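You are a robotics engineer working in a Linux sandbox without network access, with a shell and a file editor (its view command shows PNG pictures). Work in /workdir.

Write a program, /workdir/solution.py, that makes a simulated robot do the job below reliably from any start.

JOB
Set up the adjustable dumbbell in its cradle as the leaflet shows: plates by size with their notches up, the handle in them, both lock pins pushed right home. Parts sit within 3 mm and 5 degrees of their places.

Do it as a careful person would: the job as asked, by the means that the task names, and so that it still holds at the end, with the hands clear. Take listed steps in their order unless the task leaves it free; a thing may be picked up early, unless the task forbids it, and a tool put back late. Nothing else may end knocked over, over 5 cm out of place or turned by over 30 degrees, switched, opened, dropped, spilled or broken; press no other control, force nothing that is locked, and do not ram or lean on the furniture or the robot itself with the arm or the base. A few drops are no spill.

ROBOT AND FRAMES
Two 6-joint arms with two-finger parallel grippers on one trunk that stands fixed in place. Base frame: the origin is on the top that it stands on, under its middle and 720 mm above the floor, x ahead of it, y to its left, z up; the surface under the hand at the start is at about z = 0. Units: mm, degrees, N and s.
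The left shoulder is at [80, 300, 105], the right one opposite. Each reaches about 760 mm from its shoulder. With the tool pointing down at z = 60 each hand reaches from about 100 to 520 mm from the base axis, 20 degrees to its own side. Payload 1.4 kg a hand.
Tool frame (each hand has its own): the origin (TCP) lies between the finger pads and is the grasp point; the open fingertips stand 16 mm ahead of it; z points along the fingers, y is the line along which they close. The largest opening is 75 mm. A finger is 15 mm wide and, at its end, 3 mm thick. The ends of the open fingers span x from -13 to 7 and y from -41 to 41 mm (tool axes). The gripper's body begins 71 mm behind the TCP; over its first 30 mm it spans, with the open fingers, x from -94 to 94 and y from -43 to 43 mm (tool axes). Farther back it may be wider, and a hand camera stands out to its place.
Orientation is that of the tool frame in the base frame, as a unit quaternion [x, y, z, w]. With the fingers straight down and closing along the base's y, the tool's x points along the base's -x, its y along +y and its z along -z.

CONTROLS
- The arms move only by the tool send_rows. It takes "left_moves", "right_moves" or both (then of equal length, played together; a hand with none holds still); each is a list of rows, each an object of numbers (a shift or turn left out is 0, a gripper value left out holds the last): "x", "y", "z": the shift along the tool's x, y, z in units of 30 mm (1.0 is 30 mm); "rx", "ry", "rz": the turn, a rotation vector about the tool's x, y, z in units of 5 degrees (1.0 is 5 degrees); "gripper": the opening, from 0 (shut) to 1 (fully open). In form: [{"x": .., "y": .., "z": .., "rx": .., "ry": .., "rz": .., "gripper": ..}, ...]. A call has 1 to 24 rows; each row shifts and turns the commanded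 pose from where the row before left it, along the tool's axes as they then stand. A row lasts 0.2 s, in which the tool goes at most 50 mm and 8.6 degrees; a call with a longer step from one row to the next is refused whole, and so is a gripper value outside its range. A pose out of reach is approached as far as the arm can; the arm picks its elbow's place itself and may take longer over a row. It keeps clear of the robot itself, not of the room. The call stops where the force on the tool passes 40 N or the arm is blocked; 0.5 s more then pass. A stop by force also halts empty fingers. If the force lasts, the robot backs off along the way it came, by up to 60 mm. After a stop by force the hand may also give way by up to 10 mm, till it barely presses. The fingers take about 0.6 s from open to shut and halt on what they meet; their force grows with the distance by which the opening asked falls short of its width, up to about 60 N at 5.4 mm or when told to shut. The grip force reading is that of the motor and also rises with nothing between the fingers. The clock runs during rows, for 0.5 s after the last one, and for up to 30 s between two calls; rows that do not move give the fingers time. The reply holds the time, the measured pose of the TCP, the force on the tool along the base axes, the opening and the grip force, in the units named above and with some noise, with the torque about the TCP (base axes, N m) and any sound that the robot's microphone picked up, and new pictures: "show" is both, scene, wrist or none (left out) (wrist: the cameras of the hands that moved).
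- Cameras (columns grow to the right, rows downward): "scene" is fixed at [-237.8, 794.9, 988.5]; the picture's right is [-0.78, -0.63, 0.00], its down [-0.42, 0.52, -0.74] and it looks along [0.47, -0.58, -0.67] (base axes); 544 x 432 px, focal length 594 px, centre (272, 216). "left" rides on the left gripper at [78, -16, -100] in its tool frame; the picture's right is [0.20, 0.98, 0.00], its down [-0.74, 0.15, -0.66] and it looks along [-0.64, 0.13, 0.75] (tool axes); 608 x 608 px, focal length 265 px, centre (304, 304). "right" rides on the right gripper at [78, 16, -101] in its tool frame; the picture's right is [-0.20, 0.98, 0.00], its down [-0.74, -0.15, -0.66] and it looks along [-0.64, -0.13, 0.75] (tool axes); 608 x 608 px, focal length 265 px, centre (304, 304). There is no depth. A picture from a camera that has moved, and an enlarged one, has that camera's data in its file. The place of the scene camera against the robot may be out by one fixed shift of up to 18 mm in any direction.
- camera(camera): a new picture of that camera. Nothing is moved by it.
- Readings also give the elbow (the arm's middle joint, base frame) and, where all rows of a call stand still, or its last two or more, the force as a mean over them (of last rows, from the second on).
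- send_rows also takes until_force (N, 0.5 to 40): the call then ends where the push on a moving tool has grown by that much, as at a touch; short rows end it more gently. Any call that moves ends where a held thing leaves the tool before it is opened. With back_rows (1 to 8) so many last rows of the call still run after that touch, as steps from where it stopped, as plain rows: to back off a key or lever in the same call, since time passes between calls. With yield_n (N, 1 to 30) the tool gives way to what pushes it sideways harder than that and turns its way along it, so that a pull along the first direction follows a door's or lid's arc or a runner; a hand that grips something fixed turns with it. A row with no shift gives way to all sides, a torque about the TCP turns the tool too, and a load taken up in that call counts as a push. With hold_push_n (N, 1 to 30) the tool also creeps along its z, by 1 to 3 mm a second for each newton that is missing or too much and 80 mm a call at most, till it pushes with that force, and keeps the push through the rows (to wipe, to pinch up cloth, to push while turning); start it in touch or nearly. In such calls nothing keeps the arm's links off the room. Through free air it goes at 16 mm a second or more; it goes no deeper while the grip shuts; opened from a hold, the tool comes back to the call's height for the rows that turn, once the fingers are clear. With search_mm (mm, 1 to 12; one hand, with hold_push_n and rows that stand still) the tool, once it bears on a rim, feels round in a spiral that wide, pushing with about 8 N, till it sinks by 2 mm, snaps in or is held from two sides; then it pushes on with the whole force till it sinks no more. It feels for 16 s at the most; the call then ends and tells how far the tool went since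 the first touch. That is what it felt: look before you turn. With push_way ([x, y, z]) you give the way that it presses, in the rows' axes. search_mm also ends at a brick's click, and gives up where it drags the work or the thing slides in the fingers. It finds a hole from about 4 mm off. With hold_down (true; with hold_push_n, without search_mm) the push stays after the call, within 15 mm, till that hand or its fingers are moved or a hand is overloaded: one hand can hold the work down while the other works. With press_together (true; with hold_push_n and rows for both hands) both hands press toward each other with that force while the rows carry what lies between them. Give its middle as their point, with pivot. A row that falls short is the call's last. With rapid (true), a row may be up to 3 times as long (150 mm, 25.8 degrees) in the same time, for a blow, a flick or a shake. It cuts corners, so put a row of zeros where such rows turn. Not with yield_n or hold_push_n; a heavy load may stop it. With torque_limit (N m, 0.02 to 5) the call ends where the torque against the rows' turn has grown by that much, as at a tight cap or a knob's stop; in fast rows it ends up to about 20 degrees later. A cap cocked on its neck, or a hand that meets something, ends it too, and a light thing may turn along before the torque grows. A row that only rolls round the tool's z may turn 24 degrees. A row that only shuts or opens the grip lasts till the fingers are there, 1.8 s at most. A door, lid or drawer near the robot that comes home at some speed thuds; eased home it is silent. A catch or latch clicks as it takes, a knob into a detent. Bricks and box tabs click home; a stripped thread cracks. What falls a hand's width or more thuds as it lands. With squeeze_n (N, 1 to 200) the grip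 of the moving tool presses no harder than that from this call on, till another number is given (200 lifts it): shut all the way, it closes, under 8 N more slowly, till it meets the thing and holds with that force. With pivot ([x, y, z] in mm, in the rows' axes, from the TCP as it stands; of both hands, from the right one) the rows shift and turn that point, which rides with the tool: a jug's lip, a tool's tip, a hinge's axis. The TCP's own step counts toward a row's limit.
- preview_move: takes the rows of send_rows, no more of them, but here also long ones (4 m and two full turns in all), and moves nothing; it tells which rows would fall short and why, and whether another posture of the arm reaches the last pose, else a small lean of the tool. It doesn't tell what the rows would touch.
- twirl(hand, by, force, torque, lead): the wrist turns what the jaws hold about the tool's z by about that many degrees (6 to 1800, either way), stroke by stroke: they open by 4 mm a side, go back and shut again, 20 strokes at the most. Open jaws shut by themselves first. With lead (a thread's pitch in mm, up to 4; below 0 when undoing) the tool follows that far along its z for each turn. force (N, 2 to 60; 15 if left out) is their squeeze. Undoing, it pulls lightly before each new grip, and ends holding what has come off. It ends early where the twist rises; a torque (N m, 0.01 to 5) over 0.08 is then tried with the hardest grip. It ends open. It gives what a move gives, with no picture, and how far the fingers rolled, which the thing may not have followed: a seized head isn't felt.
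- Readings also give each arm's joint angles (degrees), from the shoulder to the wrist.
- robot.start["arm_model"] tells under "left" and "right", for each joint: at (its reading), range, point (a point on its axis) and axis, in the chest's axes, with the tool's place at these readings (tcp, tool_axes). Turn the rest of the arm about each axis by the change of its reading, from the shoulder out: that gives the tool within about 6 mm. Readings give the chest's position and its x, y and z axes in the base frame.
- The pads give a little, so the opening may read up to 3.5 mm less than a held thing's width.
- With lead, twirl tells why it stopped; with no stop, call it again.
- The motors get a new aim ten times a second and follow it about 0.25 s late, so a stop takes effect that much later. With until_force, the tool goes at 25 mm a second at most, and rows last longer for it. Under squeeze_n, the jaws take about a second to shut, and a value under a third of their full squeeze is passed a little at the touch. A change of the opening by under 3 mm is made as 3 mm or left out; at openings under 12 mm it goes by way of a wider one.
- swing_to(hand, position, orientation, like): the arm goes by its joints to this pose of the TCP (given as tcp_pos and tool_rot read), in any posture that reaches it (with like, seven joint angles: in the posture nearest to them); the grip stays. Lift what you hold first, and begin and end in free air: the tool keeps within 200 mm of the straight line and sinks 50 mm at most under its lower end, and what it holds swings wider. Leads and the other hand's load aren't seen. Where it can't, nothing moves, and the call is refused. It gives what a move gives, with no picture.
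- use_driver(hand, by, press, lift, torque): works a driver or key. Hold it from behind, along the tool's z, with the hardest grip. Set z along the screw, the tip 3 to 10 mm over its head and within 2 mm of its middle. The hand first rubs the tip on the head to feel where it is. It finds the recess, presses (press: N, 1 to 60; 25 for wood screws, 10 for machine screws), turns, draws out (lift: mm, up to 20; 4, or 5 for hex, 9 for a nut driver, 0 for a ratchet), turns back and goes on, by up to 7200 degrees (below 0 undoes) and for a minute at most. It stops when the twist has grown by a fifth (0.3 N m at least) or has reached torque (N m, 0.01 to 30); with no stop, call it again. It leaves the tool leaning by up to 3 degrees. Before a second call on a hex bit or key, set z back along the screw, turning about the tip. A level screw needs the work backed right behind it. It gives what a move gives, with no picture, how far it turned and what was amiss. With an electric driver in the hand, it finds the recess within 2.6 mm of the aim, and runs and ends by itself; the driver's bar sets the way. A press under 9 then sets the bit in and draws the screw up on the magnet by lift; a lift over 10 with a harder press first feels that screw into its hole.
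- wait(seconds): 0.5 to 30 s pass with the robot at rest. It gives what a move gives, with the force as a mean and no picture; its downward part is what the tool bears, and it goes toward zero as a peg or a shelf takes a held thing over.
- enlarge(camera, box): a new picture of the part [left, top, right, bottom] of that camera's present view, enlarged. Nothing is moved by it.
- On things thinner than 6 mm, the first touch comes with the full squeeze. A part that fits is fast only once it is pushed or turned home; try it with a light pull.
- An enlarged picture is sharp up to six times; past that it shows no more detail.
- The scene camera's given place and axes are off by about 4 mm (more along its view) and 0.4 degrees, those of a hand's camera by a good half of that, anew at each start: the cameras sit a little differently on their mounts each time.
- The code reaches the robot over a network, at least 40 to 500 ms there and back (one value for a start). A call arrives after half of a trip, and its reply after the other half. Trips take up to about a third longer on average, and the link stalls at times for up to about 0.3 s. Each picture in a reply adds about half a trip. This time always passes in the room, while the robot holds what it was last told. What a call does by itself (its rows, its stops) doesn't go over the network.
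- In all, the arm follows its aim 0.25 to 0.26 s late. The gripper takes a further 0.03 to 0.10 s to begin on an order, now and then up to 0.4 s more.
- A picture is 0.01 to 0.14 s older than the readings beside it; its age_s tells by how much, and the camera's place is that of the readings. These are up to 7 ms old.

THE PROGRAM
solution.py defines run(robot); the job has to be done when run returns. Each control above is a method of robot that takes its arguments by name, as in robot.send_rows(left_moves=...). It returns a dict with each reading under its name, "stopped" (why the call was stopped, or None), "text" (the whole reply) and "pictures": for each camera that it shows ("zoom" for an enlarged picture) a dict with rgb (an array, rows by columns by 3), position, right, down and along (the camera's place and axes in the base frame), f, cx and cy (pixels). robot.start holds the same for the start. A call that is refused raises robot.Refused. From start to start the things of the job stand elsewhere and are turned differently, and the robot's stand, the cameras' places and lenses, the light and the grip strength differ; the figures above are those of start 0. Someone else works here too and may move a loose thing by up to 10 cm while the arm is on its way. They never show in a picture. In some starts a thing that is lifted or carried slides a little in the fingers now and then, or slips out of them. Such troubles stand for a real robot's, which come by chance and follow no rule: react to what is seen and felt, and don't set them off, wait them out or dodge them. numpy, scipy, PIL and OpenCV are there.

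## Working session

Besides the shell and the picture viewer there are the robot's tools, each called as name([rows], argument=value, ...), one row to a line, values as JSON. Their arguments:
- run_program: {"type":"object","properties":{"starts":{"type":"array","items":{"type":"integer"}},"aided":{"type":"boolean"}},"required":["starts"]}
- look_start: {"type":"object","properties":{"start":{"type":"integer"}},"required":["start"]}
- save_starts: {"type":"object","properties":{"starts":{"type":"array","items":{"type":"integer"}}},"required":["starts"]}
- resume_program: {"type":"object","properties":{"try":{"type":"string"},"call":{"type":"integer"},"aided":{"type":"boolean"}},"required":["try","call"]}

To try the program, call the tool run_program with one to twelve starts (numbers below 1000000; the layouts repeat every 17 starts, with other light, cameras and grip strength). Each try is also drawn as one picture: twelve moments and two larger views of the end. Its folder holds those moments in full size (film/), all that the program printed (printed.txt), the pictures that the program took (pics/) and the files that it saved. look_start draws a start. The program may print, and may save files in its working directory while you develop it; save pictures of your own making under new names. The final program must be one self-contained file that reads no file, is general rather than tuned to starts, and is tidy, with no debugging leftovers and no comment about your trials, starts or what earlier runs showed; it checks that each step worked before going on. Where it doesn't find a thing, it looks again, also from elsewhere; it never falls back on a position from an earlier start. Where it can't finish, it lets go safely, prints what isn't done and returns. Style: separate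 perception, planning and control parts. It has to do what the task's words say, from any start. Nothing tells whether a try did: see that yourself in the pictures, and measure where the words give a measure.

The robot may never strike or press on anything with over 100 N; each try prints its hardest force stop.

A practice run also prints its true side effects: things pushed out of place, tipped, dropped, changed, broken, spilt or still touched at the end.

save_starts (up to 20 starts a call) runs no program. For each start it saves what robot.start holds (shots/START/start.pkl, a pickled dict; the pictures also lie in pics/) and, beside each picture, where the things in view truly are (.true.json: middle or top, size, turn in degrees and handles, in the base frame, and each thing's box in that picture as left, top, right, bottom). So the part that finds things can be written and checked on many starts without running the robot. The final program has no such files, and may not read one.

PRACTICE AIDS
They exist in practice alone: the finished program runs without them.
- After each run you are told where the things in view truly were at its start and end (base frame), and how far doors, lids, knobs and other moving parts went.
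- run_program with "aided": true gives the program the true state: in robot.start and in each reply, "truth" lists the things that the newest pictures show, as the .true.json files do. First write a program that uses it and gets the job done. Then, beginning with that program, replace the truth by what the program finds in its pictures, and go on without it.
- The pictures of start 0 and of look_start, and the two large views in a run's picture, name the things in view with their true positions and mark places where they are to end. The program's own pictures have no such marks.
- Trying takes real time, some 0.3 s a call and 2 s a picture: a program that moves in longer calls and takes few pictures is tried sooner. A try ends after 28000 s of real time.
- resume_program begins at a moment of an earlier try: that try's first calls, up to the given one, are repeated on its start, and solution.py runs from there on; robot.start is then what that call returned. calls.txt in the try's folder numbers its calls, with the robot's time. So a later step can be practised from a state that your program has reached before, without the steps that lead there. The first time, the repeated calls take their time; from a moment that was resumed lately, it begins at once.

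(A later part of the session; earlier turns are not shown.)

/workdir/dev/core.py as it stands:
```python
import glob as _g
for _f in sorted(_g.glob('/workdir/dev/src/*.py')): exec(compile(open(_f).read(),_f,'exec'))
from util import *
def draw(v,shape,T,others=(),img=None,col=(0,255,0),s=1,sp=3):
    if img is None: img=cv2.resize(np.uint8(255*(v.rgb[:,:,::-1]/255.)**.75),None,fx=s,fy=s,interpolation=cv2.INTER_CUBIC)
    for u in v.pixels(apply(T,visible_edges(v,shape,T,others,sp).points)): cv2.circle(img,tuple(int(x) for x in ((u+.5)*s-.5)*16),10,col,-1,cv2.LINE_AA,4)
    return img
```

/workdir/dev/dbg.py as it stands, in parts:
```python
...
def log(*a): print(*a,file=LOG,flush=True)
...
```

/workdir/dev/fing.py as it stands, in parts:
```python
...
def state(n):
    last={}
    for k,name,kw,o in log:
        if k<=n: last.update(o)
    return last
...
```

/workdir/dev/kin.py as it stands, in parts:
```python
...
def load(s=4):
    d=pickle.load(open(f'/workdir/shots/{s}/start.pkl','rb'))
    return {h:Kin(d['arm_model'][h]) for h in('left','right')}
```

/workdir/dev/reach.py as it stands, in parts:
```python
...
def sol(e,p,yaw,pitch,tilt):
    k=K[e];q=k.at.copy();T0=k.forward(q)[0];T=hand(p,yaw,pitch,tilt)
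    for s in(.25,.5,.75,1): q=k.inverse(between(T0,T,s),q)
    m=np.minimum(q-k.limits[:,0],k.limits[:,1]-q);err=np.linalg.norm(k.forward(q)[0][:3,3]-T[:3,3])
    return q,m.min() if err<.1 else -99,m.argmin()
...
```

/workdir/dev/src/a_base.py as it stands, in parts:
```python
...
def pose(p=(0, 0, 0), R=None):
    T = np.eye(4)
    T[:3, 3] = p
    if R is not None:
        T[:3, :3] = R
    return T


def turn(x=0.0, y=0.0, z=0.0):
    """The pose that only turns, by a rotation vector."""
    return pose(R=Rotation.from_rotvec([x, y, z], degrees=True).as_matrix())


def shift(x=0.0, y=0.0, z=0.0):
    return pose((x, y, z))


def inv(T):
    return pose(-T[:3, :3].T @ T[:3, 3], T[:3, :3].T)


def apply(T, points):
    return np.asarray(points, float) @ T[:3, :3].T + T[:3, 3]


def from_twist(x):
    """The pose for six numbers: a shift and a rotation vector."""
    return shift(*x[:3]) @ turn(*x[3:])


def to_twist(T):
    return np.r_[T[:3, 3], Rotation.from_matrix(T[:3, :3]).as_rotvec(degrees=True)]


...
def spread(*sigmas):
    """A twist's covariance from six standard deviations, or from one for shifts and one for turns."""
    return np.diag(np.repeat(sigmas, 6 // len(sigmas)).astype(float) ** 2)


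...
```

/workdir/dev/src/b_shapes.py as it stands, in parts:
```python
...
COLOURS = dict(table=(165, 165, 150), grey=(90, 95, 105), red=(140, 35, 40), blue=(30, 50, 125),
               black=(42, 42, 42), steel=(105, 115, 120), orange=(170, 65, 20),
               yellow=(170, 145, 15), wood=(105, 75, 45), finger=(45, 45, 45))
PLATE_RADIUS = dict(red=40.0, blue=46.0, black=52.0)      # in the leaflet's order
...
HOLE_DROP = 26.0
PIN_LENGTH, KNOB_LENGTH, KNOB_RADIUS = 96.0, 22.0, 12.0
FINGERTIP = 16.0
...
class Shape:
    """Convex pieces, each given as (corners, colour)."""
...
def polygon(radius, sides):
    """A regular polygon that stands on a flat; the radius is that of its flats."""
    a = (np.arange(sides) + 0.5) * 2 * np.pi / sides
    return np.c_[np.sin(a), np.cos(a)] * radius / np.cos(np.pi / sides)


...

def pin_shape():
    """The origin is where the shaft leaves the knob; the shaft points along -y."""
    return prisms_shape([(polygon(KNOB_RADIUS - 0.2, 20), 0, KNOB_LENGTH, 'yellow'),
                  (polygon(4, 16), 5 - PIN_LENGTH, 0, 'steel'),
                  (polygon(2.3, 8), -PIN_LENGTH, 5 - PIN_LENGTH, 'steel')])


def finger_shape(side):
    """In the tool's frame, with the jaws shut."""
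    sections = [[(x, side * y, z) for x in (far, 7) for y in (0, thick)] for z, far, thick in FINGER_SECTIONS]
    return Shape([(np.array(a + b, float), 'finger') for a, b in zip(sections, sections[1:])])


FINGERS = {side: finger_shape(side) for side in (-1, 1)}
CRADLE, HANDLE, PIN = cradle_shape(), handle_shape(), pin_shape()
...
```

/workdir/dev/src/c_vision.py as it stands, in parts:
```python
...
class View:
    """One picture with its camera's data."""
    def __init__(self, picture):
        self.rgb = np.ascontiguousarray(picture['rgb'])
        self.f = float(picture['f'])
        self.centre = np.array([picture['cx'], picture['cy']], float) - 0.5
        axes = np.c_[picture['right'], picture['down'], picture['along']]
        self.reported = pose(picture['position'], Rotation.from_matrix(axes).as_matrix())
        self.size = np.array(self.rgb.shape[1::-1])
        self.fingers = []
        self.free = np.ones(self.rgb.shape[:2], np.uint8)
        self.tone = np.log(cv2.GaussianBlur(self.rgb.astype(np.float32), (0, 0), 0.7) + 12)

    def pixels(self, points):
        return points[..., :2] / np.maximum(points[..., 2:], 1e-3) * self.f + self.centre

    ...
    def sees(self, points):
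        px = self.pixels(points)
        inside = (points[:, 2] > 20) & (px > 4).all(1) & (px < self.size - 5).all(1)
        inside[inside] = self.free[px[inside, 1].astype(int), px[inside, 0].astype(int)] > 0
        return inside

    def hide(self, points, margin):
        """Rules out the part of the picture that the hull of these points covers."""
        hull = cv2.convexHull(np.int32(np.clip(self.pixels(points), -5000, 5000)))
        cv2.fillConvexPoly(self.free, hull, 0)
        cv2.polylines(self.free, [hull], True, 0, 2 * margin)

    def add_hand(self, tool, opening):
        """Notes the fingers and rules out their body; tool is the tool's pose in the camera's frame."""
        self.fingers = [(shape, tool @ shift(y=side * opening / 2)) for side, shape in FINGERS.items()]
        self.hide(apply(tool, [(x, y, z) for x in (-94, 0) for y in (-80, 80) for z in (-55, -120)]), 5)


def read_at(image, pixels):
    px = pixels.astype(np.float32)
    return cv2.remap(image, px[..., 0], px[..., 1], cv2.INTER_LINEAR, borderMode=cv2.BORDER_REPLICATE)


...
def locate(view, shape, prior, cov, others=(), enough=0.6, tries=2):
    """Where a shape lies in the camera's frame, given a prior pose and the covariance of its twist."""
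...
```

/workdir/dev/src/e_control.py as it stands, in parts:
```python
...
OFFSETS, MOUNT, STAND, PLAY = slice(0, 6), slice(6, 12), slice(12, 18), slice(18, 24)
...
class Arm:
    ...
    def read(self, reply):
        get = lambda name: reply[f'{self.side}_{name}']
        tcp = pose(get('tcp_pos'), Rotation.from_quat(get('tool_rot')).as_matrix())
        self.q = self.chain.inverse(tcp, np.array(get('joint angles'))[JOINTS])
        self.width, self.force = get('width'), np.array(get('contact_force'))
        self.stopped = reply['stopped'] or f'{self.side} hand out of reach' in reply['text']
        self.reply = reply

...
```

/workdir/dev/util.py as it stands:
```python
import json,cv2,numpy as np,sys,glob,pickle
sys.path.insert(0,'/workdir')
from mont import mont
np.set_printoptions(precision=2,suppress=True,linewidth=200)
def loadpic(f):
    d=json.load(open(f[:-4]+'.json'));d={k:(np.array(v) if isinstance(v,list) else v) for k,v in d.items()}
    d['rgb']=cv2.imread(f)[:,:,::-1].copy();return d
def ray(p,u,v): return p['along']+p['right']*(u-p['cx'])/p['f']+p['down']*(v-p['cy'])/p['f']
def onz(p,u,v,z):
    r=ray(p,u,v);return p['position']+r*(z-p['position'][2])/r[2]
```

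View /tmp/a.png

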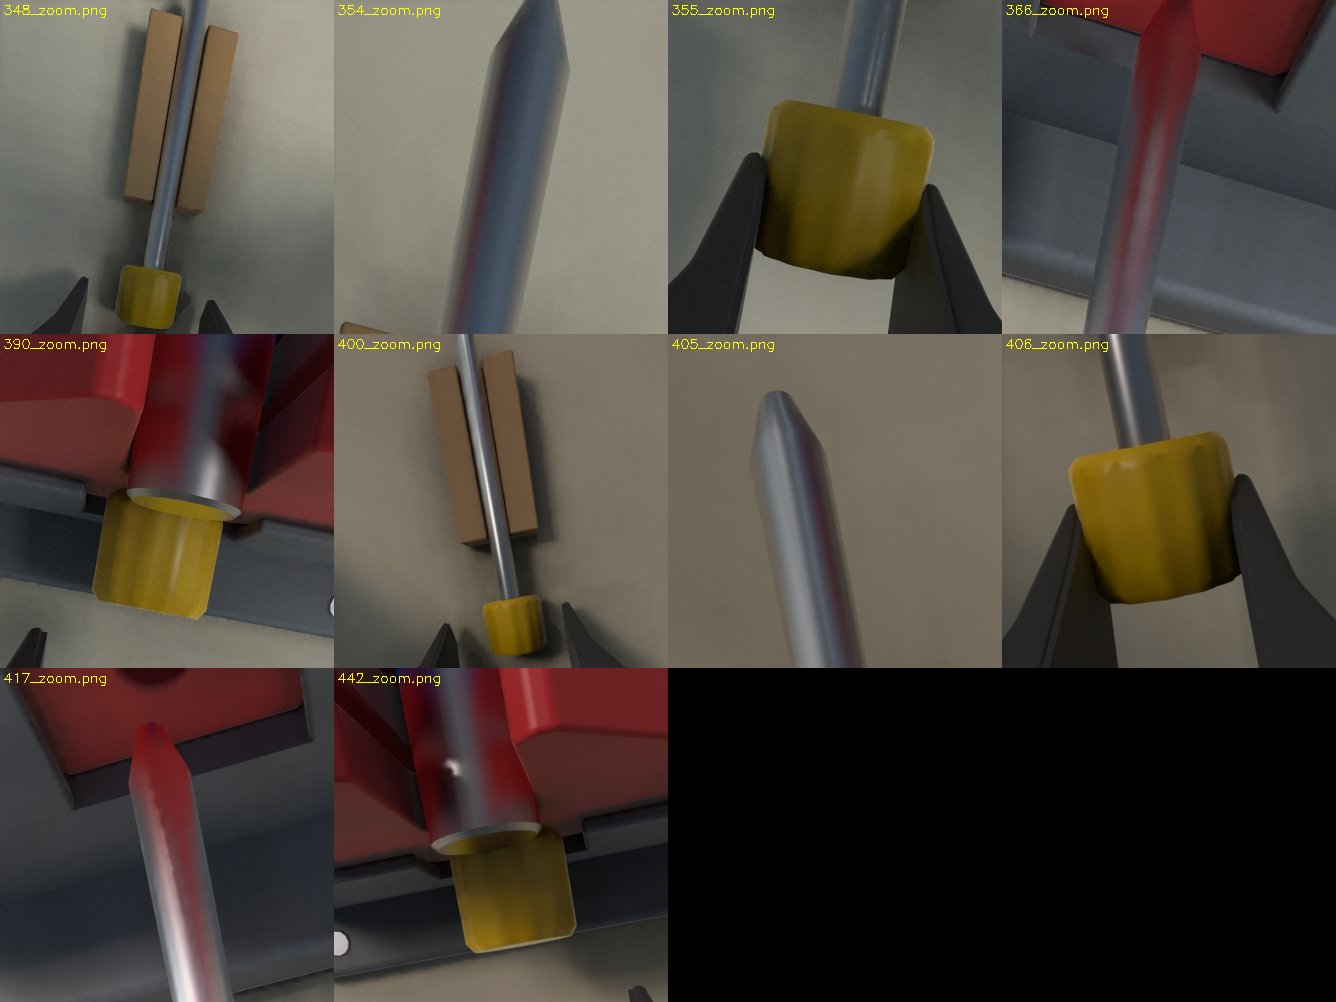

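```bash
cd /workdir/dev; export OMP_NUM_THREADS=1 OPENBLAS_NUM_THREADS=1; python3 - <<'P'
s=open('src/b_shapes.py').read()
a=s.index('def pin_shape');b=s.index('def finger_shape')
s=s[:a]+'''def lathed(rings, sides):
    """The corners of a round piece along y, from rings given as (y, radius)."""
    return np.array([(x, y, z) for y, radius in rings for x, z in polygon(radius, sides)])


def pin_shape():
    """The origin is where the shaft leaves the knob; the shaft points along -y."""
    knob = [(0, KNOB_RADIUS - 1), (1, KNOB_RADIUS), (KNOB_LENGTH - 1, KNOB_RADIUS), (KNOB_LENGTH, KNOB_RADIUS - 1)]
    shaft = [(-PIN_LENGTH, 1.6), (8 - PIN_LENGTH, 4), (0, 4)]
    return Shape([(lathed(knob, 20), 'yellow'), (lathed(shaft, 12), 'steel')])


'''+s[b:]
s=s.replace("PIN_LENGTH, KNOB_LENGTH, KNOB_RADIUS = 96.0, 22.0, 12.0","PIN_LENGTH, KNOB_LENGTH, KNOB_RADIUS = 96.0, 22.0, 11.7")
s=s.replace("steel=(105, 115, 120)","steel=(175, 210, 250)")
open('src/b_shapes.py','w').write(s)
P
cat > pinfit.py <<'P'
from core import *
DOWN=pose(R=np.diag([-1.,1,-1]))
def hand(p,yaw=0,pitch=0,tilt=0): return shift(*p)@turn(y=-tilt)@turn(z=yaw)@turn(y=-pitch)@DOWN@shift(z=-FINGERTIP)
G=hand((0,14,0),90,-28)@shift(z=5)
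st=pickle.load(open('../runs/013_start4/state.pkl','rb'))
ims=[]
fs=sorted(glob.glob('../runs/013_start4/pics/*.png'));print([f.split('/')[-1][:-4] for f in fs])
for e,f,zs in((1,'353_left',('354','355')),(-1,'404_right',('405','406'))):
    M=st[e][2]@from_twist(st[e][0][MOUNT]);v=View(loadpic(f'../runs/013_start4/pics/{f}.png'));v.add_hand(inv(M),22.7)
    P0=inv(M)@inv(G)
    for d in((0,0,0),(2,0,0),(-2,0,0),(0,2,2),(0,-2,-2)):
        fit=locate(v,PIN,P0@shift(*d),spread(2,3,3,3,.1,2),[],.45);print(f,round(fit.support,2),fit.count,to_twist(inv(P0)@fit.pose),np.sqrt(np.diag(fit.cov)),apply(inv(P0)@fit.pose,[0,-96,0]))
    ims.append(draw(v,PIN,fit.pose,s=2)[60:860,400:900])
    for z in zs:
        w=View(loadpic(f'../runs/013_start4/pics/{z}_zoom.png'));im=draw(w,PIN,inv(w.reported)@v.reported@fit.pose,sp=.7);ims.append(cv2.resize(im,(400,400)))
cv2.imwrite('/tmp/a.png',np.hstack([ims[0],np.vstack(ims[1:3]),ims[3],np.vstack(ims[4:6])]))
P
python3 pinfit.py
```

```text
['339_left', '340_right', '343_left', '345_left', '347_left', '348_zoom', '353_left', '354_zoom', '355_zoom', '357_left', '359_left', '361_left', '363_left', '365_left', '366_zoom', '368_left', '370_left', '372_left', '374_left', '377_left', '379_left', '381_left', '383_left', '385_left', '389_left', '390_zoom', '395_right', '397_right', '399_right', '400_zoom', '404_right', '405_zoom', '406_zoom', '408_right', '410_right', '412_right', '414_right', '416_right', '417_zoom', '420_right', '422_right', '424_right', '426_right', '428_right', '430_right', '432_right', '434_right', '437_right', '441_right', '442_zoom']
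353_left 0.51 123 [-0.87 -0.1  -0.19 -0.33 -0.   -0.71] [0.44 0.41 2.35 2.36 0.1  0.54] [ -2.06 -96.09   0.36]
353_left 0.5 131 [-0.66  0.22  0.04  0.99 -0.   -1.08] [0.39 0.38 2.25 1.33 0.1  0.39] [ -2.47 -95.75  -1.62]
353_left 0.54 125 [-1.55 -0.42 -2.   -0.86  0.   -0.07] [0.3  0.38 1.99 2.37 0.1  0.45] [ -1.66 -96.41  -0.55]
353_left 0.51 126 [-0.73  0.3   2.    0.81  0.   -0.69] [0.37 0.39 2.01 2.29 0.1  0.48] [ -1.88 -95.69   0.64]
353_left 0.55 123 [-1.18 -0.43 -2.79 -1.26  0.   -0.6 ] [0.39 0.38 1.83 2.3  0.1  0.5 ] [ -2.18 -96.4   -0.68]
404_right 0.55 131 [ 2.28  0.72 -0.67  0.58  0.    1.11] [0.42 0.31 2.12 1.31 0.1  0.39] [  4.13 -95.26  -1.64]
404_right 0.47 131 [ 2.82  0.36 -1.37 -0.54 -0.    0.47] [0.42 0.29 1.85 1.27 0.1  0.4 ] [  3.61 -95.64  -0.46]
404_right 0.53 131 [2.09 0.81 0.03 0.94 0.   1.25] [0.41 0.33 2.21 1.33 0.1  0.37] [  4.19 -95.15  -1.54]
404_right 0.54 131 [ 2.02  0.98  1.34  1.5  -0.    1.22] [0.41 0.36 2.22 1.3  0.1  0.37] [  4.06 -94.97  -1.17]
404_right 0.57 131 [ 2.53  0.59 -2.53  0.06 -0.    1.03] [0.41 0.27 1.85 1.26 0.1  0.4 ] [  4.26 -95.39  -2.62]
```

View /tmp/a.png

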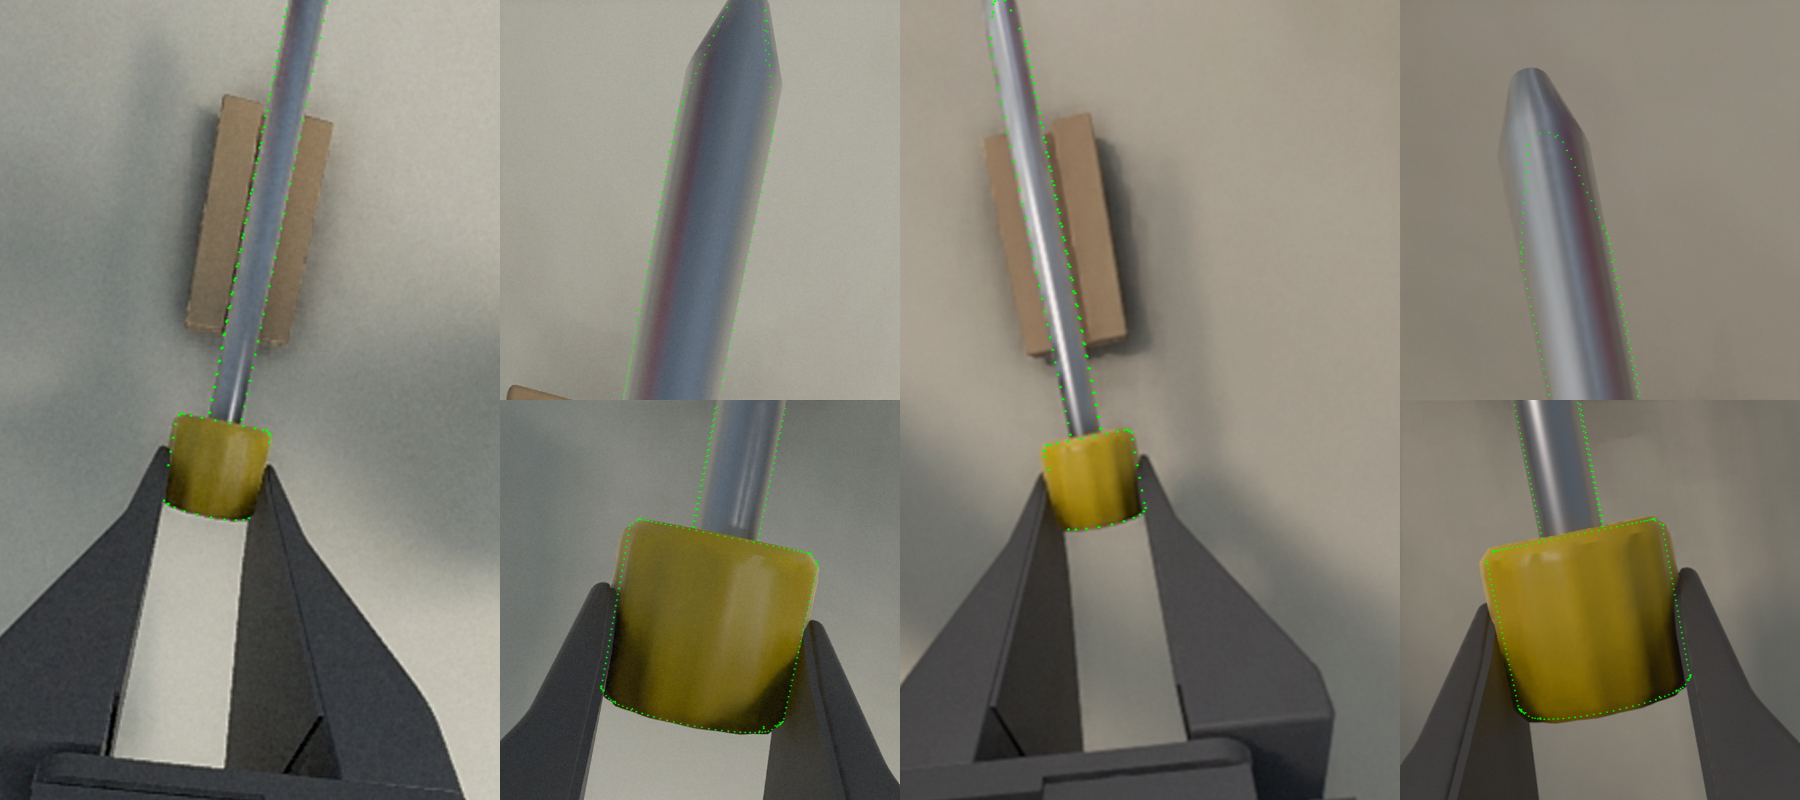

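```bash
cd /workdir/dev; export OMP_NUM_THREADS=1 OPENBLAS_NUM_THREADS=1; python3 - <<'P'
s=open('src/b_shapes.py').read()
s=s.replace("steel=(175, 210, 250)","steel=(105, 115, 120)").replace("96.0, 22.0, 11.7","96.0, 22.0, 11.9")
open('src/b_shapes.py','w').write(s)
s=open('src/c_vision.py').read()
a=s.index('    def hide(');b=s.index('def read_at')
s=s[:a]+'''    def cover(self, points, margin=1):
        """The part of the picture that the hull of these points covers."""
        mask = np.zeros(self.free.shape, np.uint8)
        hull = cv2.convexHull(np.int32(np.clip(self.pixels(points), -5000, 5000)))
        cv2.fillConvexPoly(mask, hull, 1)
        cv2.polylines(mask, [hull], True, 1, 2 * margin)
        return mask > 0

    def add_hand(self, tool, opening):
        """Notes the fingers and rules out their body; tool is the tool's pose in the camera's frame."""
        self.fingers = [(shape, tool @ shift(y=side * opening / 2)) for side, shape in FINGERS.items()]
        body = [(x, y, z) for x in (-94, 0) for y in (-80, 80) for z in (-55, -120)]
        self.free &= ~self.cover(apply(tool, body), 5)

    def dull(self, points):
        """Within this hull, darkens all that stands out from a plain ground, so that glints make no edges."""
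        ground = np.log(cv2.medianBlur(self.rgb, 61).astype(np.float32) + 12)
        strange = np.clip(np.linalg.norm(self.tone - ground, axis=2) / 0.15 - 0.4, 0, 1) * self.cover(points)
        self.tone += strange[..., None] * (ground - 0.5 - self.tone)


'''+s[b:]
s=s.replace("self.free = np.ones(self.rgb.shape[:2], np.uint8)","self.free = np.ones(self.rgb.shape[:2], bool)").replace("px[inside, 0].astype(int)] > 0","px[inside, 0].astype(int)]")
open('src/c_vision.py','w').write(s)
P
cat > pinfit.py <<'P'
from core import *
DOWN=pose(R=np.diag([-1.,1,-1]))
def hand(p,yaw=0,pitch=0,tilt=0): return shift(*p)@turn(y=-tilt)@turn(z=yaw)@turn(y=-pitch)@DOWN@shift(z=-FINGERTIP)
G=hand((0,14,0),90,-28)@shift(z=5)
st=pickle.load(open('../runs/013_start4/state.pkl','rb'))
ims=[]
for e,f,zs in((1,'353_left',('354','355')),(-1,'404_right',('405','406')),(1,'357_left',()),(-1,'408_right',())):
    M=st[e][2]@from_twist(st[e][0][MOUNT]);v=View(loadpic(f'../runs/013_start4/pics/{f}.png'));v.add_hand(inv(M),22.7)
    P0=inv(M)@inv(G);v.dull(apply(P0,[(x,y,0) for x in(-14,14) for y in(-125,-8)]))
    for d in((0,0,0),(2,0,0),(-2,0,0),(0,2,2),(0,-2,-2)):
        fit=locate(v,PIN,P0@shift(*d),spread(2,3,3,1.5,.1,1.5),[],.9);print(f,round(fit.support,2),fit.count,to_twist(inv(P0)@fit.pose),np.sqrt(np.diag(fit.cov)),apply(inv(P0)@fit.pose,[0,-96,0]))
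    if not zs: continue
    v.rgb=np.uint8(np.clip(np.exp(v.tone)-12,0,255))
    ims.append(draw(v,PIN,fit.pose,s=2)[0:800,400:900])
    for z in zs:
        w=View(loadpic(f'../runs/013_start4/pics/{z}_zoom.png'));im=draw(w,PIN,inv(w.reported)@v.reported@fit.pose,sp=.7);ims.append(cv2.resize(im,(400,400)))
cv2.imwrite('/tmp/a.png',cv2.resize(np.hstack([ims[0],np.vstack(ims[1:3]),ims[3],np.vstack(ims[4:6])]),None,fx=.75,fy=.75,interpolation=cv2.INTER_AREA))
P
python3 pinfit.py
```

```text
353_left 0.52 121 [-0.8  -0.01 -0.04 -0.13  0.   -0.73] [0.33 0.34 2.01 1.16 0.1  0.28] [ -2.02 -96.     0.18]
353_left 0.49 124 [-0.66 -0.02  0.68 -0.21 -0.   -0.74] [0.34 0.33 1.92 1.11 0.1  0.27] [ -1.9  -96.01   1.03]
353_left 0.52 122 [-0.96 -0.05 -1.09 -0.07 -0.   -0.72] [0.34 0.32 1.98 1.15 0.1  0.28] [ -2.16 -96.04  -0.98]
353_left 0.5 124 [-0.62  0.11  2.17 -0.13  0.   -0.71] [0.32 0.32 1.71 1.04 0.1  0.27] [ -1.82 -95.88   2.39]
353_left 0.57 122 [-1.13 -0.25 -3.55 -0.26  0.   -0.76] [0.33 0.3  1.77 1.27 0.1  0.28] [ -2.4  -96.24  -3.11]
404_right 0.48 128 [ 2.37  0.    0.04 -0.3   0.    0.82] [0.35 0.38 1.65 1.13 0.1  0.31] [  3.75 -95.99   0.55]
404_right 0.48 130 [ 2.48  0.03 -0.14 -0.45 -0.    0.73] [0.36 0.34 1.64 1.1  0.1  0.31] [  3.71 -95.96   0.62]
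404_right 0.47 130 [ 2.08 -0.38  1.59 -0.53 -0.    0.88] [0.35 0.35 1.58 1.07 0.1  0.3 ] [  3.55 -96.36   2.48]
404_right 0.46 132 [ 2.14 -0.4   2.13 -0.2  -0.    0.82] [0.35 0.38 1.66 1.15 0.1  0.3 ] [  3.52 -96.39   2.46]
404_right 0.47 132 [ 2.38 -0.13 -0.41 -0.46  0.    0.84] [0.34 0.36 1.57 1.07 0.1  0.3 ] [  3.79 -96.11   0.36]
357_left 0.79 123 [-0.8   0.05 -1.43  0.33 -0.   -0.78] [0.29 0.33 1.85 1.12 0.1  0.27] [ -2.1  -95.94  -1.99]
357_left 0.77 126 [-0.73  0.1  -1.1   0.45  0.   -0.83] [0.29 0.34 1.91 1.15 0.1  0.28] [ -2.12 -95.89  -1.86]
357_left 0.81 122 [-0.87  0.06 -1.63  0.27 -0.   -0.73] [0.28 0.33 1.82 1.11 0.1  0.27] [ -2.09 -95.93  -2.09]
357_left 0.74 124 [-0.57  0.18  1.03  0.31  0.   -0.69] [0.3  0.38 1.83 1.14 0.1  0.29] [ -1.73 -95.81   0.52]
357_left 0.85 120 [-1.   -0.21 -3.23 -0.18  0.   -0.75] [0.26 0.26 1.52 1.04 0.1  0.26] [ -2.25 -96.2   -2.93]
408_right 0.67 130 [ 1.99 -0.37  1.18 -0.45 -0.    0.8 ] [0.32 0.38 1.63 1.13 0.1  0.29] [  3.33 -96.36   1.93]
408_right 0.68 129 [ 2.23  0.23 -0.6  -0.27 -0.    0.81] [0.35 0.46 1.99 1.35 0.1  0.32] [  3.58 -95.76  -0.15]
408_right 0.68 129 [ 1.72 -0.58  1.95 -0.64 -0.    0.98] [0.33 0.39 1.62 1.15 0.1  0.3 ] [  3.35 -96.56   3.02]
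408_right 0.67 130 [ 1.78 -0.49  2.43 -0.4  -0.    0.89] [0.33 0.38 1.66 1.15 0.1  0.3 ] [  3.27 -96.48   3.1 ]
408_right 0.69 128 [ 2.27  0.33 -1.68 -0.3  -0.    0.9 ] [0.35 0.42 1.97 1.34 0.1  0.33] [  3.77 -95.66  -1.18]
```

View /tmp/a.png

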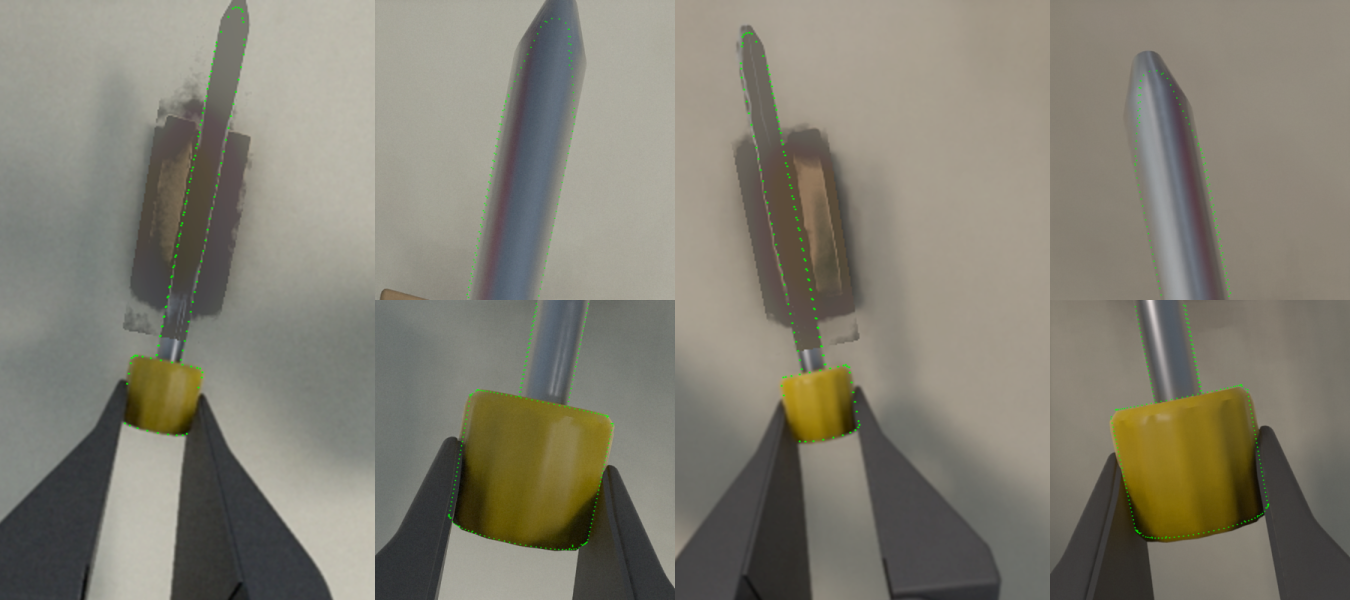

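```bash
cd /workdir/dev; export OMP_NUM_THREADS=1 OPENBLAS_NUM_THREADS=1; cat > pinfit2.py <<'P'
from core import *
DOWN=pose(R=np.diag([-1.,1,-1]))
def hand(p,yaw=0,pitch=0,tilt=0): return shift(*p)@turn(y=-tilt)@turn(z=yaw)@turn(y=-pitch)@DOWN@shift(z=-FINGERTIP)
G=hand((0,14,0),90,-28)@shift(z=5)
st=pickle.load(open('../runs/013_start4/state.pkl','rb'))
def rect(w,T,x0,x1,y0,y1,s):
    X,Y=np.meshgrid(np.arange(x0,x1,1/s),np.arange(y0,y1,1/s));px=w.pixels(apply(T,np.dstack([X,Y,0*X])))
    im=read_at(np.uint8(255*(w.rgb[:,:,::-1]/255.)**.7),px)
    for y in range(int(y0),int(y1),2):
        cv2.line(im,(0,int((y-y0)*s)),(14 if y%10 else 40,int((y-y0)*s)),(0,255,0))
        if y%10==0: cv2.putText(im,str(y),(16,int((y-y0)*s)-2),0,.45,(0,255,0))
    for x in range(int(x0),int(x1),2): cv2.line(im,(int((x-x0)*s),0),(int((x-x0)*s),10 if x else 30),(0,255,0))
    return im
ims=[]
for e,f,zs,d in((1,'353_left',('354','366'),(-.8,0,0,0,0,-.75)),(-1,'404_right',('405','417'),(2,-.4,2.5,-.4,0,.85))):
    M=st[e][2]@from_twist(st[e][0][MOUNT]);P=inv(M)@inv(G)@from_twist(d)
    for z in zs: ims.append(rect(View(loadpic(f'../runs/013_start4/pics/{z}_zoom.png')),P,-12,12,-114,-78,13))
cv2.imwrite('/tmp/a.png',np.hstack(ims))
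P
python3 pinfit2.py
```

```text
(no output)
```

View /tmp/a.png

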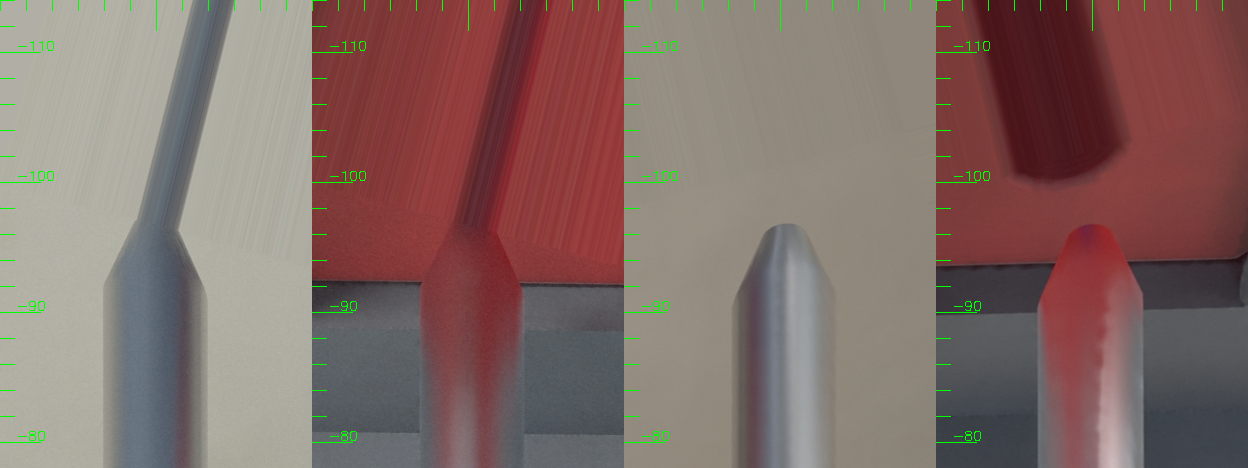

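```bash
cd /workdir/dev; export OMP_NUM_THREADS=1 OPENBLAS_NUM_THREADS=1; python3 - <<'P'
s=open('src/b_shapes.py').read()
s=s.replace("(8 - PIN_LENGTH, 4)","(5 - PIN_LENGTH, 4)")
open('src/b_shapes.py','w').write(s)
P
cat > src/d_finding.py <<'P'
# ---------------------------------------------------------------------------------------------
# Perception: finding things anywhere on the bench by their colours.
# ---------------------------------------------------------------------------------------------

def colour_maps(view):
    """For each colour, how likely each pixel is to have it, judged against the bench's own tone."""
    rows, columns = np.indices(view.free.shape)
    rays = view.rays(np.c_[columns.ravel(), rows.ravel()])
    downward = (rays @ view.reported[2, :3] < -0.45 * np.linalg.norm(rays, axis=1)).reshape(rows.shape)
    clear = view.free.copy()
    for shape, T in view.fingers:
        for corners, _ in shape.pieces:
            clear &= ~view.cover(apply(T, corners), 6)
    tones = view.tone[clear & downward]
    light = tones.mean(1)
    ground = np.median(tones[(light > np.percentile(light, 60)) & (light < np.percentile(light, 90))], axis=0)
    maps = {}
    for colour, rgb in COLOURS.items():
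        miss = view.tone - ground - np.log(np.add(rgb, 12) / np.add(COLOURS['table'], 12)).astype(np.float32)
        shade = miss.mean(2)
        maps[colour] = np.exp(-(shade / 0.45) ** 2 - ((miss - shade[..., None]) ** 2).sum(2) / 0.2 ** 2)
    total = sum(maps.values()) + 1e-9
    return {colour: odds / total * clear for colour, odds in maps.items()}
P
sed -i "s/, finger=(45, 45, 45))/)/; s/'finger') for/'black') for/" src/b_shapes.py
cat > cls.py <<'P'
from core import *
import time
COLOURS.pop('steel');COLOURS['shade']=(105,112,110)
ims=[]
for f in sys.argv[1:]:
    v=View(loadpic(f));t=time.time();m=colour_maps(v);print(time.time()-t)
    show=dict(COLOURS,grey=(0,160,160),shade=(200,200,200),table=(255,255,255),black=(0,0,0),red=(255,0,0),blue=(0,0,255),orange=(255,128,0),yellow=(255,255,0))
    im=sum(m[c][...,None]*np.array(show[c][::-1]) for c in m)
    ims.append(cv2.resize(np.vstack([v.rgb[...,::-1],np.uint8(im)]),None,fx=.5,fy=.5,interpolation=cv2.INTER_AREA))
cv2.imwrite('/tmp/a.png',np.vstack([np.hstack(ims[:len(ims)//2]),np.hstack(ims[len(ims)//2:])]))
P
ls ../runs/006_start13/pics | head -20; ls ../runs/010_start4/pics | head -30 | tr '\n' ' '
```

```text
000_left.json
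000_left.png
000_right.json
000_right.png
000_scene.json
000_scene.png
005_left.json
005_left.png
007_left.json
007_left.png
010_left.json
010_left.png
012_left.json
012_left.png
014_left.json
014_left.png
016_left.json
016_left.png
019_left.json
019_left.png
276_left.json 276_left.png 277_right.json 277_right.png 279_left.json 279_left.png 281_left.json 281_left.png 283_left.json 283_left.png 287_right.json 287_right.png 289_right.json 289_right.png 291_right.json 291_right.png 293_right.json 293_right.png 295_right.json 295_right.png 300_right.json 300_right.png 301_left.json 301_left.png 303_right.json 303_right.png 304_left.json 304_left.png 306_right.json 306_right.png 
```

```bash
cd /workdir/dev; export OMP_NUM_THREADS=1 OPENBLAS_NUM_THREADS=1; python3 cls.py ../runs/006_start13/pics/005_left.png ../runs/006_start7/pics/007_left.png ../runs/006_start9/pics/005_left.png ../runs/010_start4/pics/287_right.png $(ls ../runs/008_start11/pics/*right.png | sed -n 3p) ../shots/{1,3,5,8,14}/pics/000_right.png
```

```text
0.19754862785339355
0.18582653999328613
0.17351865768432617
0.17539286613464355
0.17757034301757812
0.18079566955566406
0.1779651641845703
0.18151569366455078
0.1743183135986328
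0.17331433296203613
```

View /tmp/a.png

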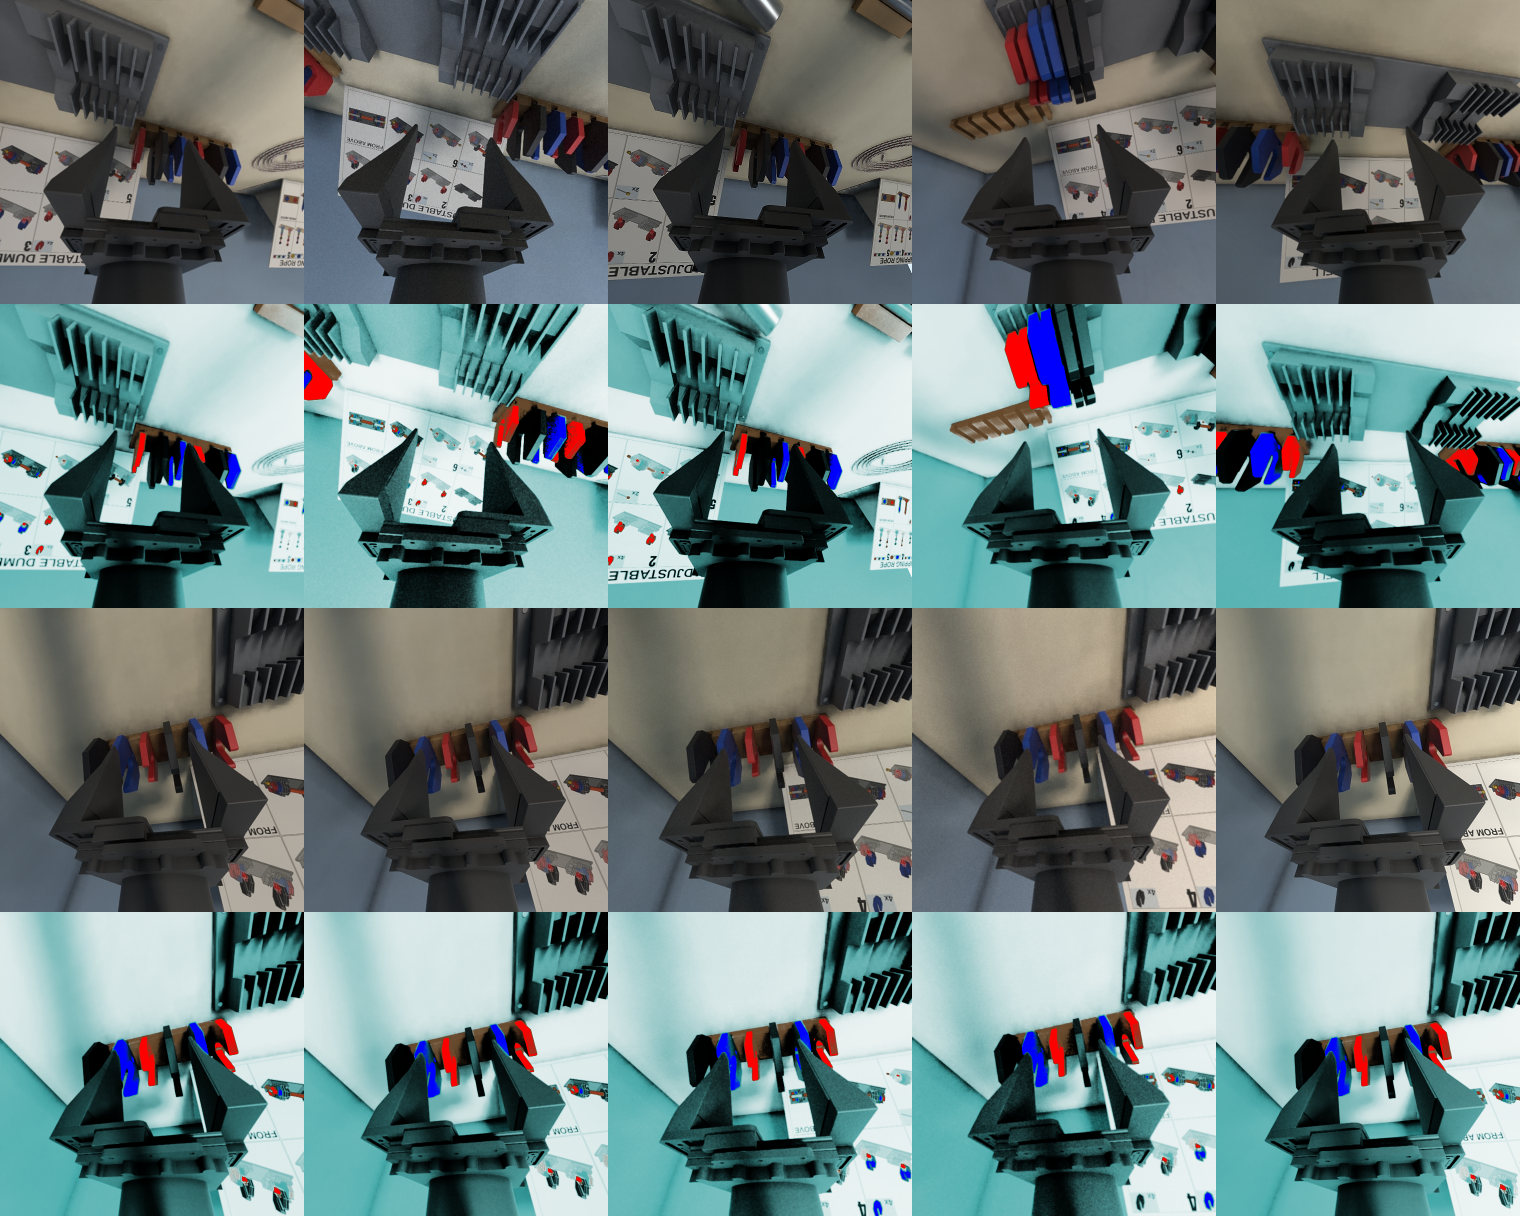

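```bash
cd /workdir/dev; export OMP_NUM_THREADS=1 OPENBLAS_NUM_THREADS=1; python3 - <<'P'
from reach import *
for z in(140,170):
  for x in(180,230,280,330):
    print(z,x,' | '.join(' '.join('%3d/%d'%sol(1,(x,y,z),0,p,0)[1:] for p in(0,10,20)) for y in(0,120,300,450)))
print('handle, right hand; tilt 0 10 20 30')
for x,y,yaw in((138,23,25),(138,-92,-25),(249,23,-25),(249,-92,25),(138,-190,25),(60,-150,0),(200,120,25),(350,-20,0),(350,-120,0)):
    print(x,y,yaw,' | '.join(' '.join('%3d/%d'%sol(-1,(x,y,z),90+yaw,8,t)[1:] for t in(0,10,20,30)) for z in(27,100,157)))
print('observer')
for y0 in(-20,-120):
  for e in (1,):
    for p,yaw,pit,t in(((-10,215,235),-90,35,0),((-10,215,235),-90,35,15),((-10,215,235),-90,35,25),((0,230,200),-90,35,15),((0,260,170),-90,30,10)):
        print(y0,p,yaw,pit,t,'%3d/%d'%sol(e,np.add(p,(350,y0,0)),yaw,pit,t)[1:])
import json
for k in range(17):
    t=json.load(open(f'../shots/{k}/pics/000_scene.true.json'))['things'];print(k,[(x['name'][:14],x['centre'],x['yaw']) for x in t if 'plate' not in x['name'] and 'pin' not in x['name']])
P
cat ../runs/011_start4/log.txt | grep -v '   go' | cut -c1-200
```

```text
140 180   3/3   7/3  10/3 |   5/3   9/3  12/3 |   0/3   4/3   9/3 |   4/3   8/3  11/3
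140 230   0/3   7/3  12/3 |   5/3  11/3  16/3 |   4/3  10/3  16/3 |   5/3  11/3  16/3
140 280  -3/3   5/3  13/3 |   4/3  12/3  20/3 |   5/3  13/3  21/3 |   5/3  13/3  20/3
140 330 -11/3   1/3  13/3 |   1/3  11/3  21/3 |   4/3  14/3  24/3 |   2/3  12/3  22/3
170 180  -4/3   0/3   3/3 |  -1/3   2/3   5/3 |  -5/3   0/3   3/3 |  -2/3   1/3   5/3
170 230  -6/3   0/3   5/3 |  -1/3   4/3  10/3 |  -2/3   3/3  10/3 |  -1/3   4/3  10/3
170 280 -12/3  -2/3   6/3 |  -2/3   5/3  13/3 |  -1/3   6/3  15/3 |  -2/3   6/3  14/3
170 330 -99/3  -8/3   4/3 |  -6/3   4/3  14/3 |  -2/3   7/3  17/3 |  -4/3   5/3  15/3
handle, right hand; tilt 0 10 20 30
138 23 25  34/3  37/3  39/3  40/3 |  18/3  21/3  23/3  24/3 |   4/3   7/3  10/3  11/3
138 -92 -25  38/3  40/3  41/2  39/2 |  21/3  23/3  24/3  24/3 |   8/3  10/3  11/3  11/3
249 23 -25  32/3  39/3  45/3  52/3 |  16/3  23/3  29/3  36/3 |   1/3   9/3  16/3  23/3
249 -92 25  33/3  41/3  44/2  38/2 |  17/3  24/3  31/3  37/3 |   4/3  11/3  18/3  24/3
138 -190 25  27/3  27/2  25/2  23/2 |  10/3  13/3  14/3  13/3 |  -1/3   1/3   2/3   1/3
60 -150 0  33/3  32/3  30/3  27/3 |  15/3  15/3  12/3   9/3 |   3/3   2/3   0/3  -3/3
200 120 25  20/3  26/3  31/3  35/3 |   2/3   9/3  15/3  20/3 | -99/3 -99/3  -2/3   4/3
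350 -20 0  27/3  38/3  49/3  59/3 |  10/3  22/3  33/3  43/3 |  -5/3   8/3  19/3  30/3
350 -120 0  32/3  43/3  53/2  44/2 |  15/3  26/3  37/3  48/3 |   2/3  13/3  24/3  35/3
observer
-20 (-10, 215, 235) -90 35 0 -10/3
-20 (-10, 215, 235) -90 35 15   7/3
-20 (-10, 215, 235) -90 35 25  19/3
-20 (0, 230, 200) -90 35 15  13/3
-20 (0, 260, 170) -90 30 10  10/3
-120 (-10, 215, 235) -90 35 0   1/3
-120 (-10, 215, 235) -90 35 15  19/3
-120 (-10, 215, 235) -90 35 25  30/3
-120 (0, 230, 200) -90 35 15  26/3
-120 (0, 260, 170) -90 30 10  22/3
0 [('dumbbell handl', [182.0, -49.0, 40.0], -88.0), ('steel handle w', [230.0, 495.0, 50.0], -90.0)]
1 [('dumbbell handl', [189.0, -31.0, 40.0], -65.0), ('steel handle w', [230.0, 495.0, 50.0], -90.0)]
2 [('dumbbell handl', [249.0, -92.0, 40.0], 87.0), ('steel handle w', [230.0, 445.0, 50.0], -90.0)]
3 [('dumbbell handl', [203.0, -51.0, 40.0], 68.0), ('steel handle w', [230.0, 495.0, 50.0], -90.0)]
4 [('dumbbell handl', [202.0, -42.0, 40.0], -92.0), ('steel handle w', [230.0, 495.0, 50.0], -90.0)]
cradle 0.55 762
cradle 0.57 1673
cradle 0.56 1607
[ 1.06 -0.96  1.24 -2.48  1.9  -0.   -0.62  2.69  5.51  0.09 -0.01 -0.01  3.27  1.18  0.55 -0.02  0.09 -0.72  0.2  -0.03 -0.01  0.03 -0.02  0.12]
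cradle 0.53 841
cradle 0.55 1734
cradle 0.48 1602
[-0.02 -0.52 -0.03 -1.52  0.34  2.7   1.97 -0.2   0.15 -0.03 -0.08 -0.15  3.57 -2.38  0.05 -0.02  0.04  1.18  0.1   0.15  0.17 -0.03 -0.05 -0.09]
 handle 17 0.48 0.55 366 [-146.76  -21.6    39.88   -0.17   -0.03   -1.92] (array([-148.,  -22.,   40.]), -92.0, 0)
 handle 19 0.50 0.54 327 [-146.45  -21.62   40.02   -0.19   -0.     -2.02] (array([-148.,  -22.,   40.]), -92.0, 0)
w 26.9
 obsv 24 lift 0.62 0.58 1745 153 off [-149.22  -20.47  110.95    0.18   -0.56   -1.81] (array([-149.,  -20.,  173.]), -92.0, 0)
 obsv 27 over 0.64 0.62 1185 219 off [ -5.92   1.27 104.4   -0.31   0.57  -0.03] (array([ -6.,   2., 167.]), -90.0, 1)
 obsv 30 dz98 0.65 0.61 1173 222 off [ -1.64   0.99 100.46  -0.1    0.49   0.2 ] (array([ -1.,   2., 163.]), -90.0, 1)
 obsv 33 dz64 0.67 0.56 1094 221 off [-0.87  1.08 62.46  0.15  0.9   0.01] (array([ -1.,   2., 125.]), -90.0, 1)
 obsv 36 dz28 0.65 0.46 1075 217 off [ 0.45  1.87 29.03  0.67  0.28  0.32] (array([ 0.,  1., 93.]), -90.0, 0)
 obsv 39 dz28 0.65 0.45 1070 193 off [ 0.36  1.44 29.88  0.05 -0.36  0.22] (array([ 0.,  1., 94.]), -90.0, 1)
 obsv 42 dz28 0.66 0.49 1087 192 off [-0.09  0.8  29.31  0.02 -0.41 -0.03] (array([ 0.,  1., 93.]), -90.0, 1)
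 obsv 45 dz28 0.64 0.50 1103 215 off [ 0.04 -0.04 27.8   0.02 -0.14  0.08] (array([ 0.,  0., 91.]), -90.0, 1)
 obsv 48 down 0.56 0.44 1235 168 off [ 0.2  -0.51 11.11  0.49 -0.41  0.1 ] (array([ 0.,  0., 75.]), -90.0, 1)
 obsv 51 dz0 0.55 0.35 1286 158 off [ 0.79  0.41 -1.39  0.22 -0.7   0.37] (array([ 0.,  0., 63.]), -90.0, 1)
 end 55 0.49 0.54 [ 1.24  0.55 -1.28  0.18 -0.53  0.08] (array([ 0.,  0., 62.]), -90.0, 0)Traceback (most recent call last):
  File "<stdin>", line 15, in <module>
KeyError: 'yaw'
```

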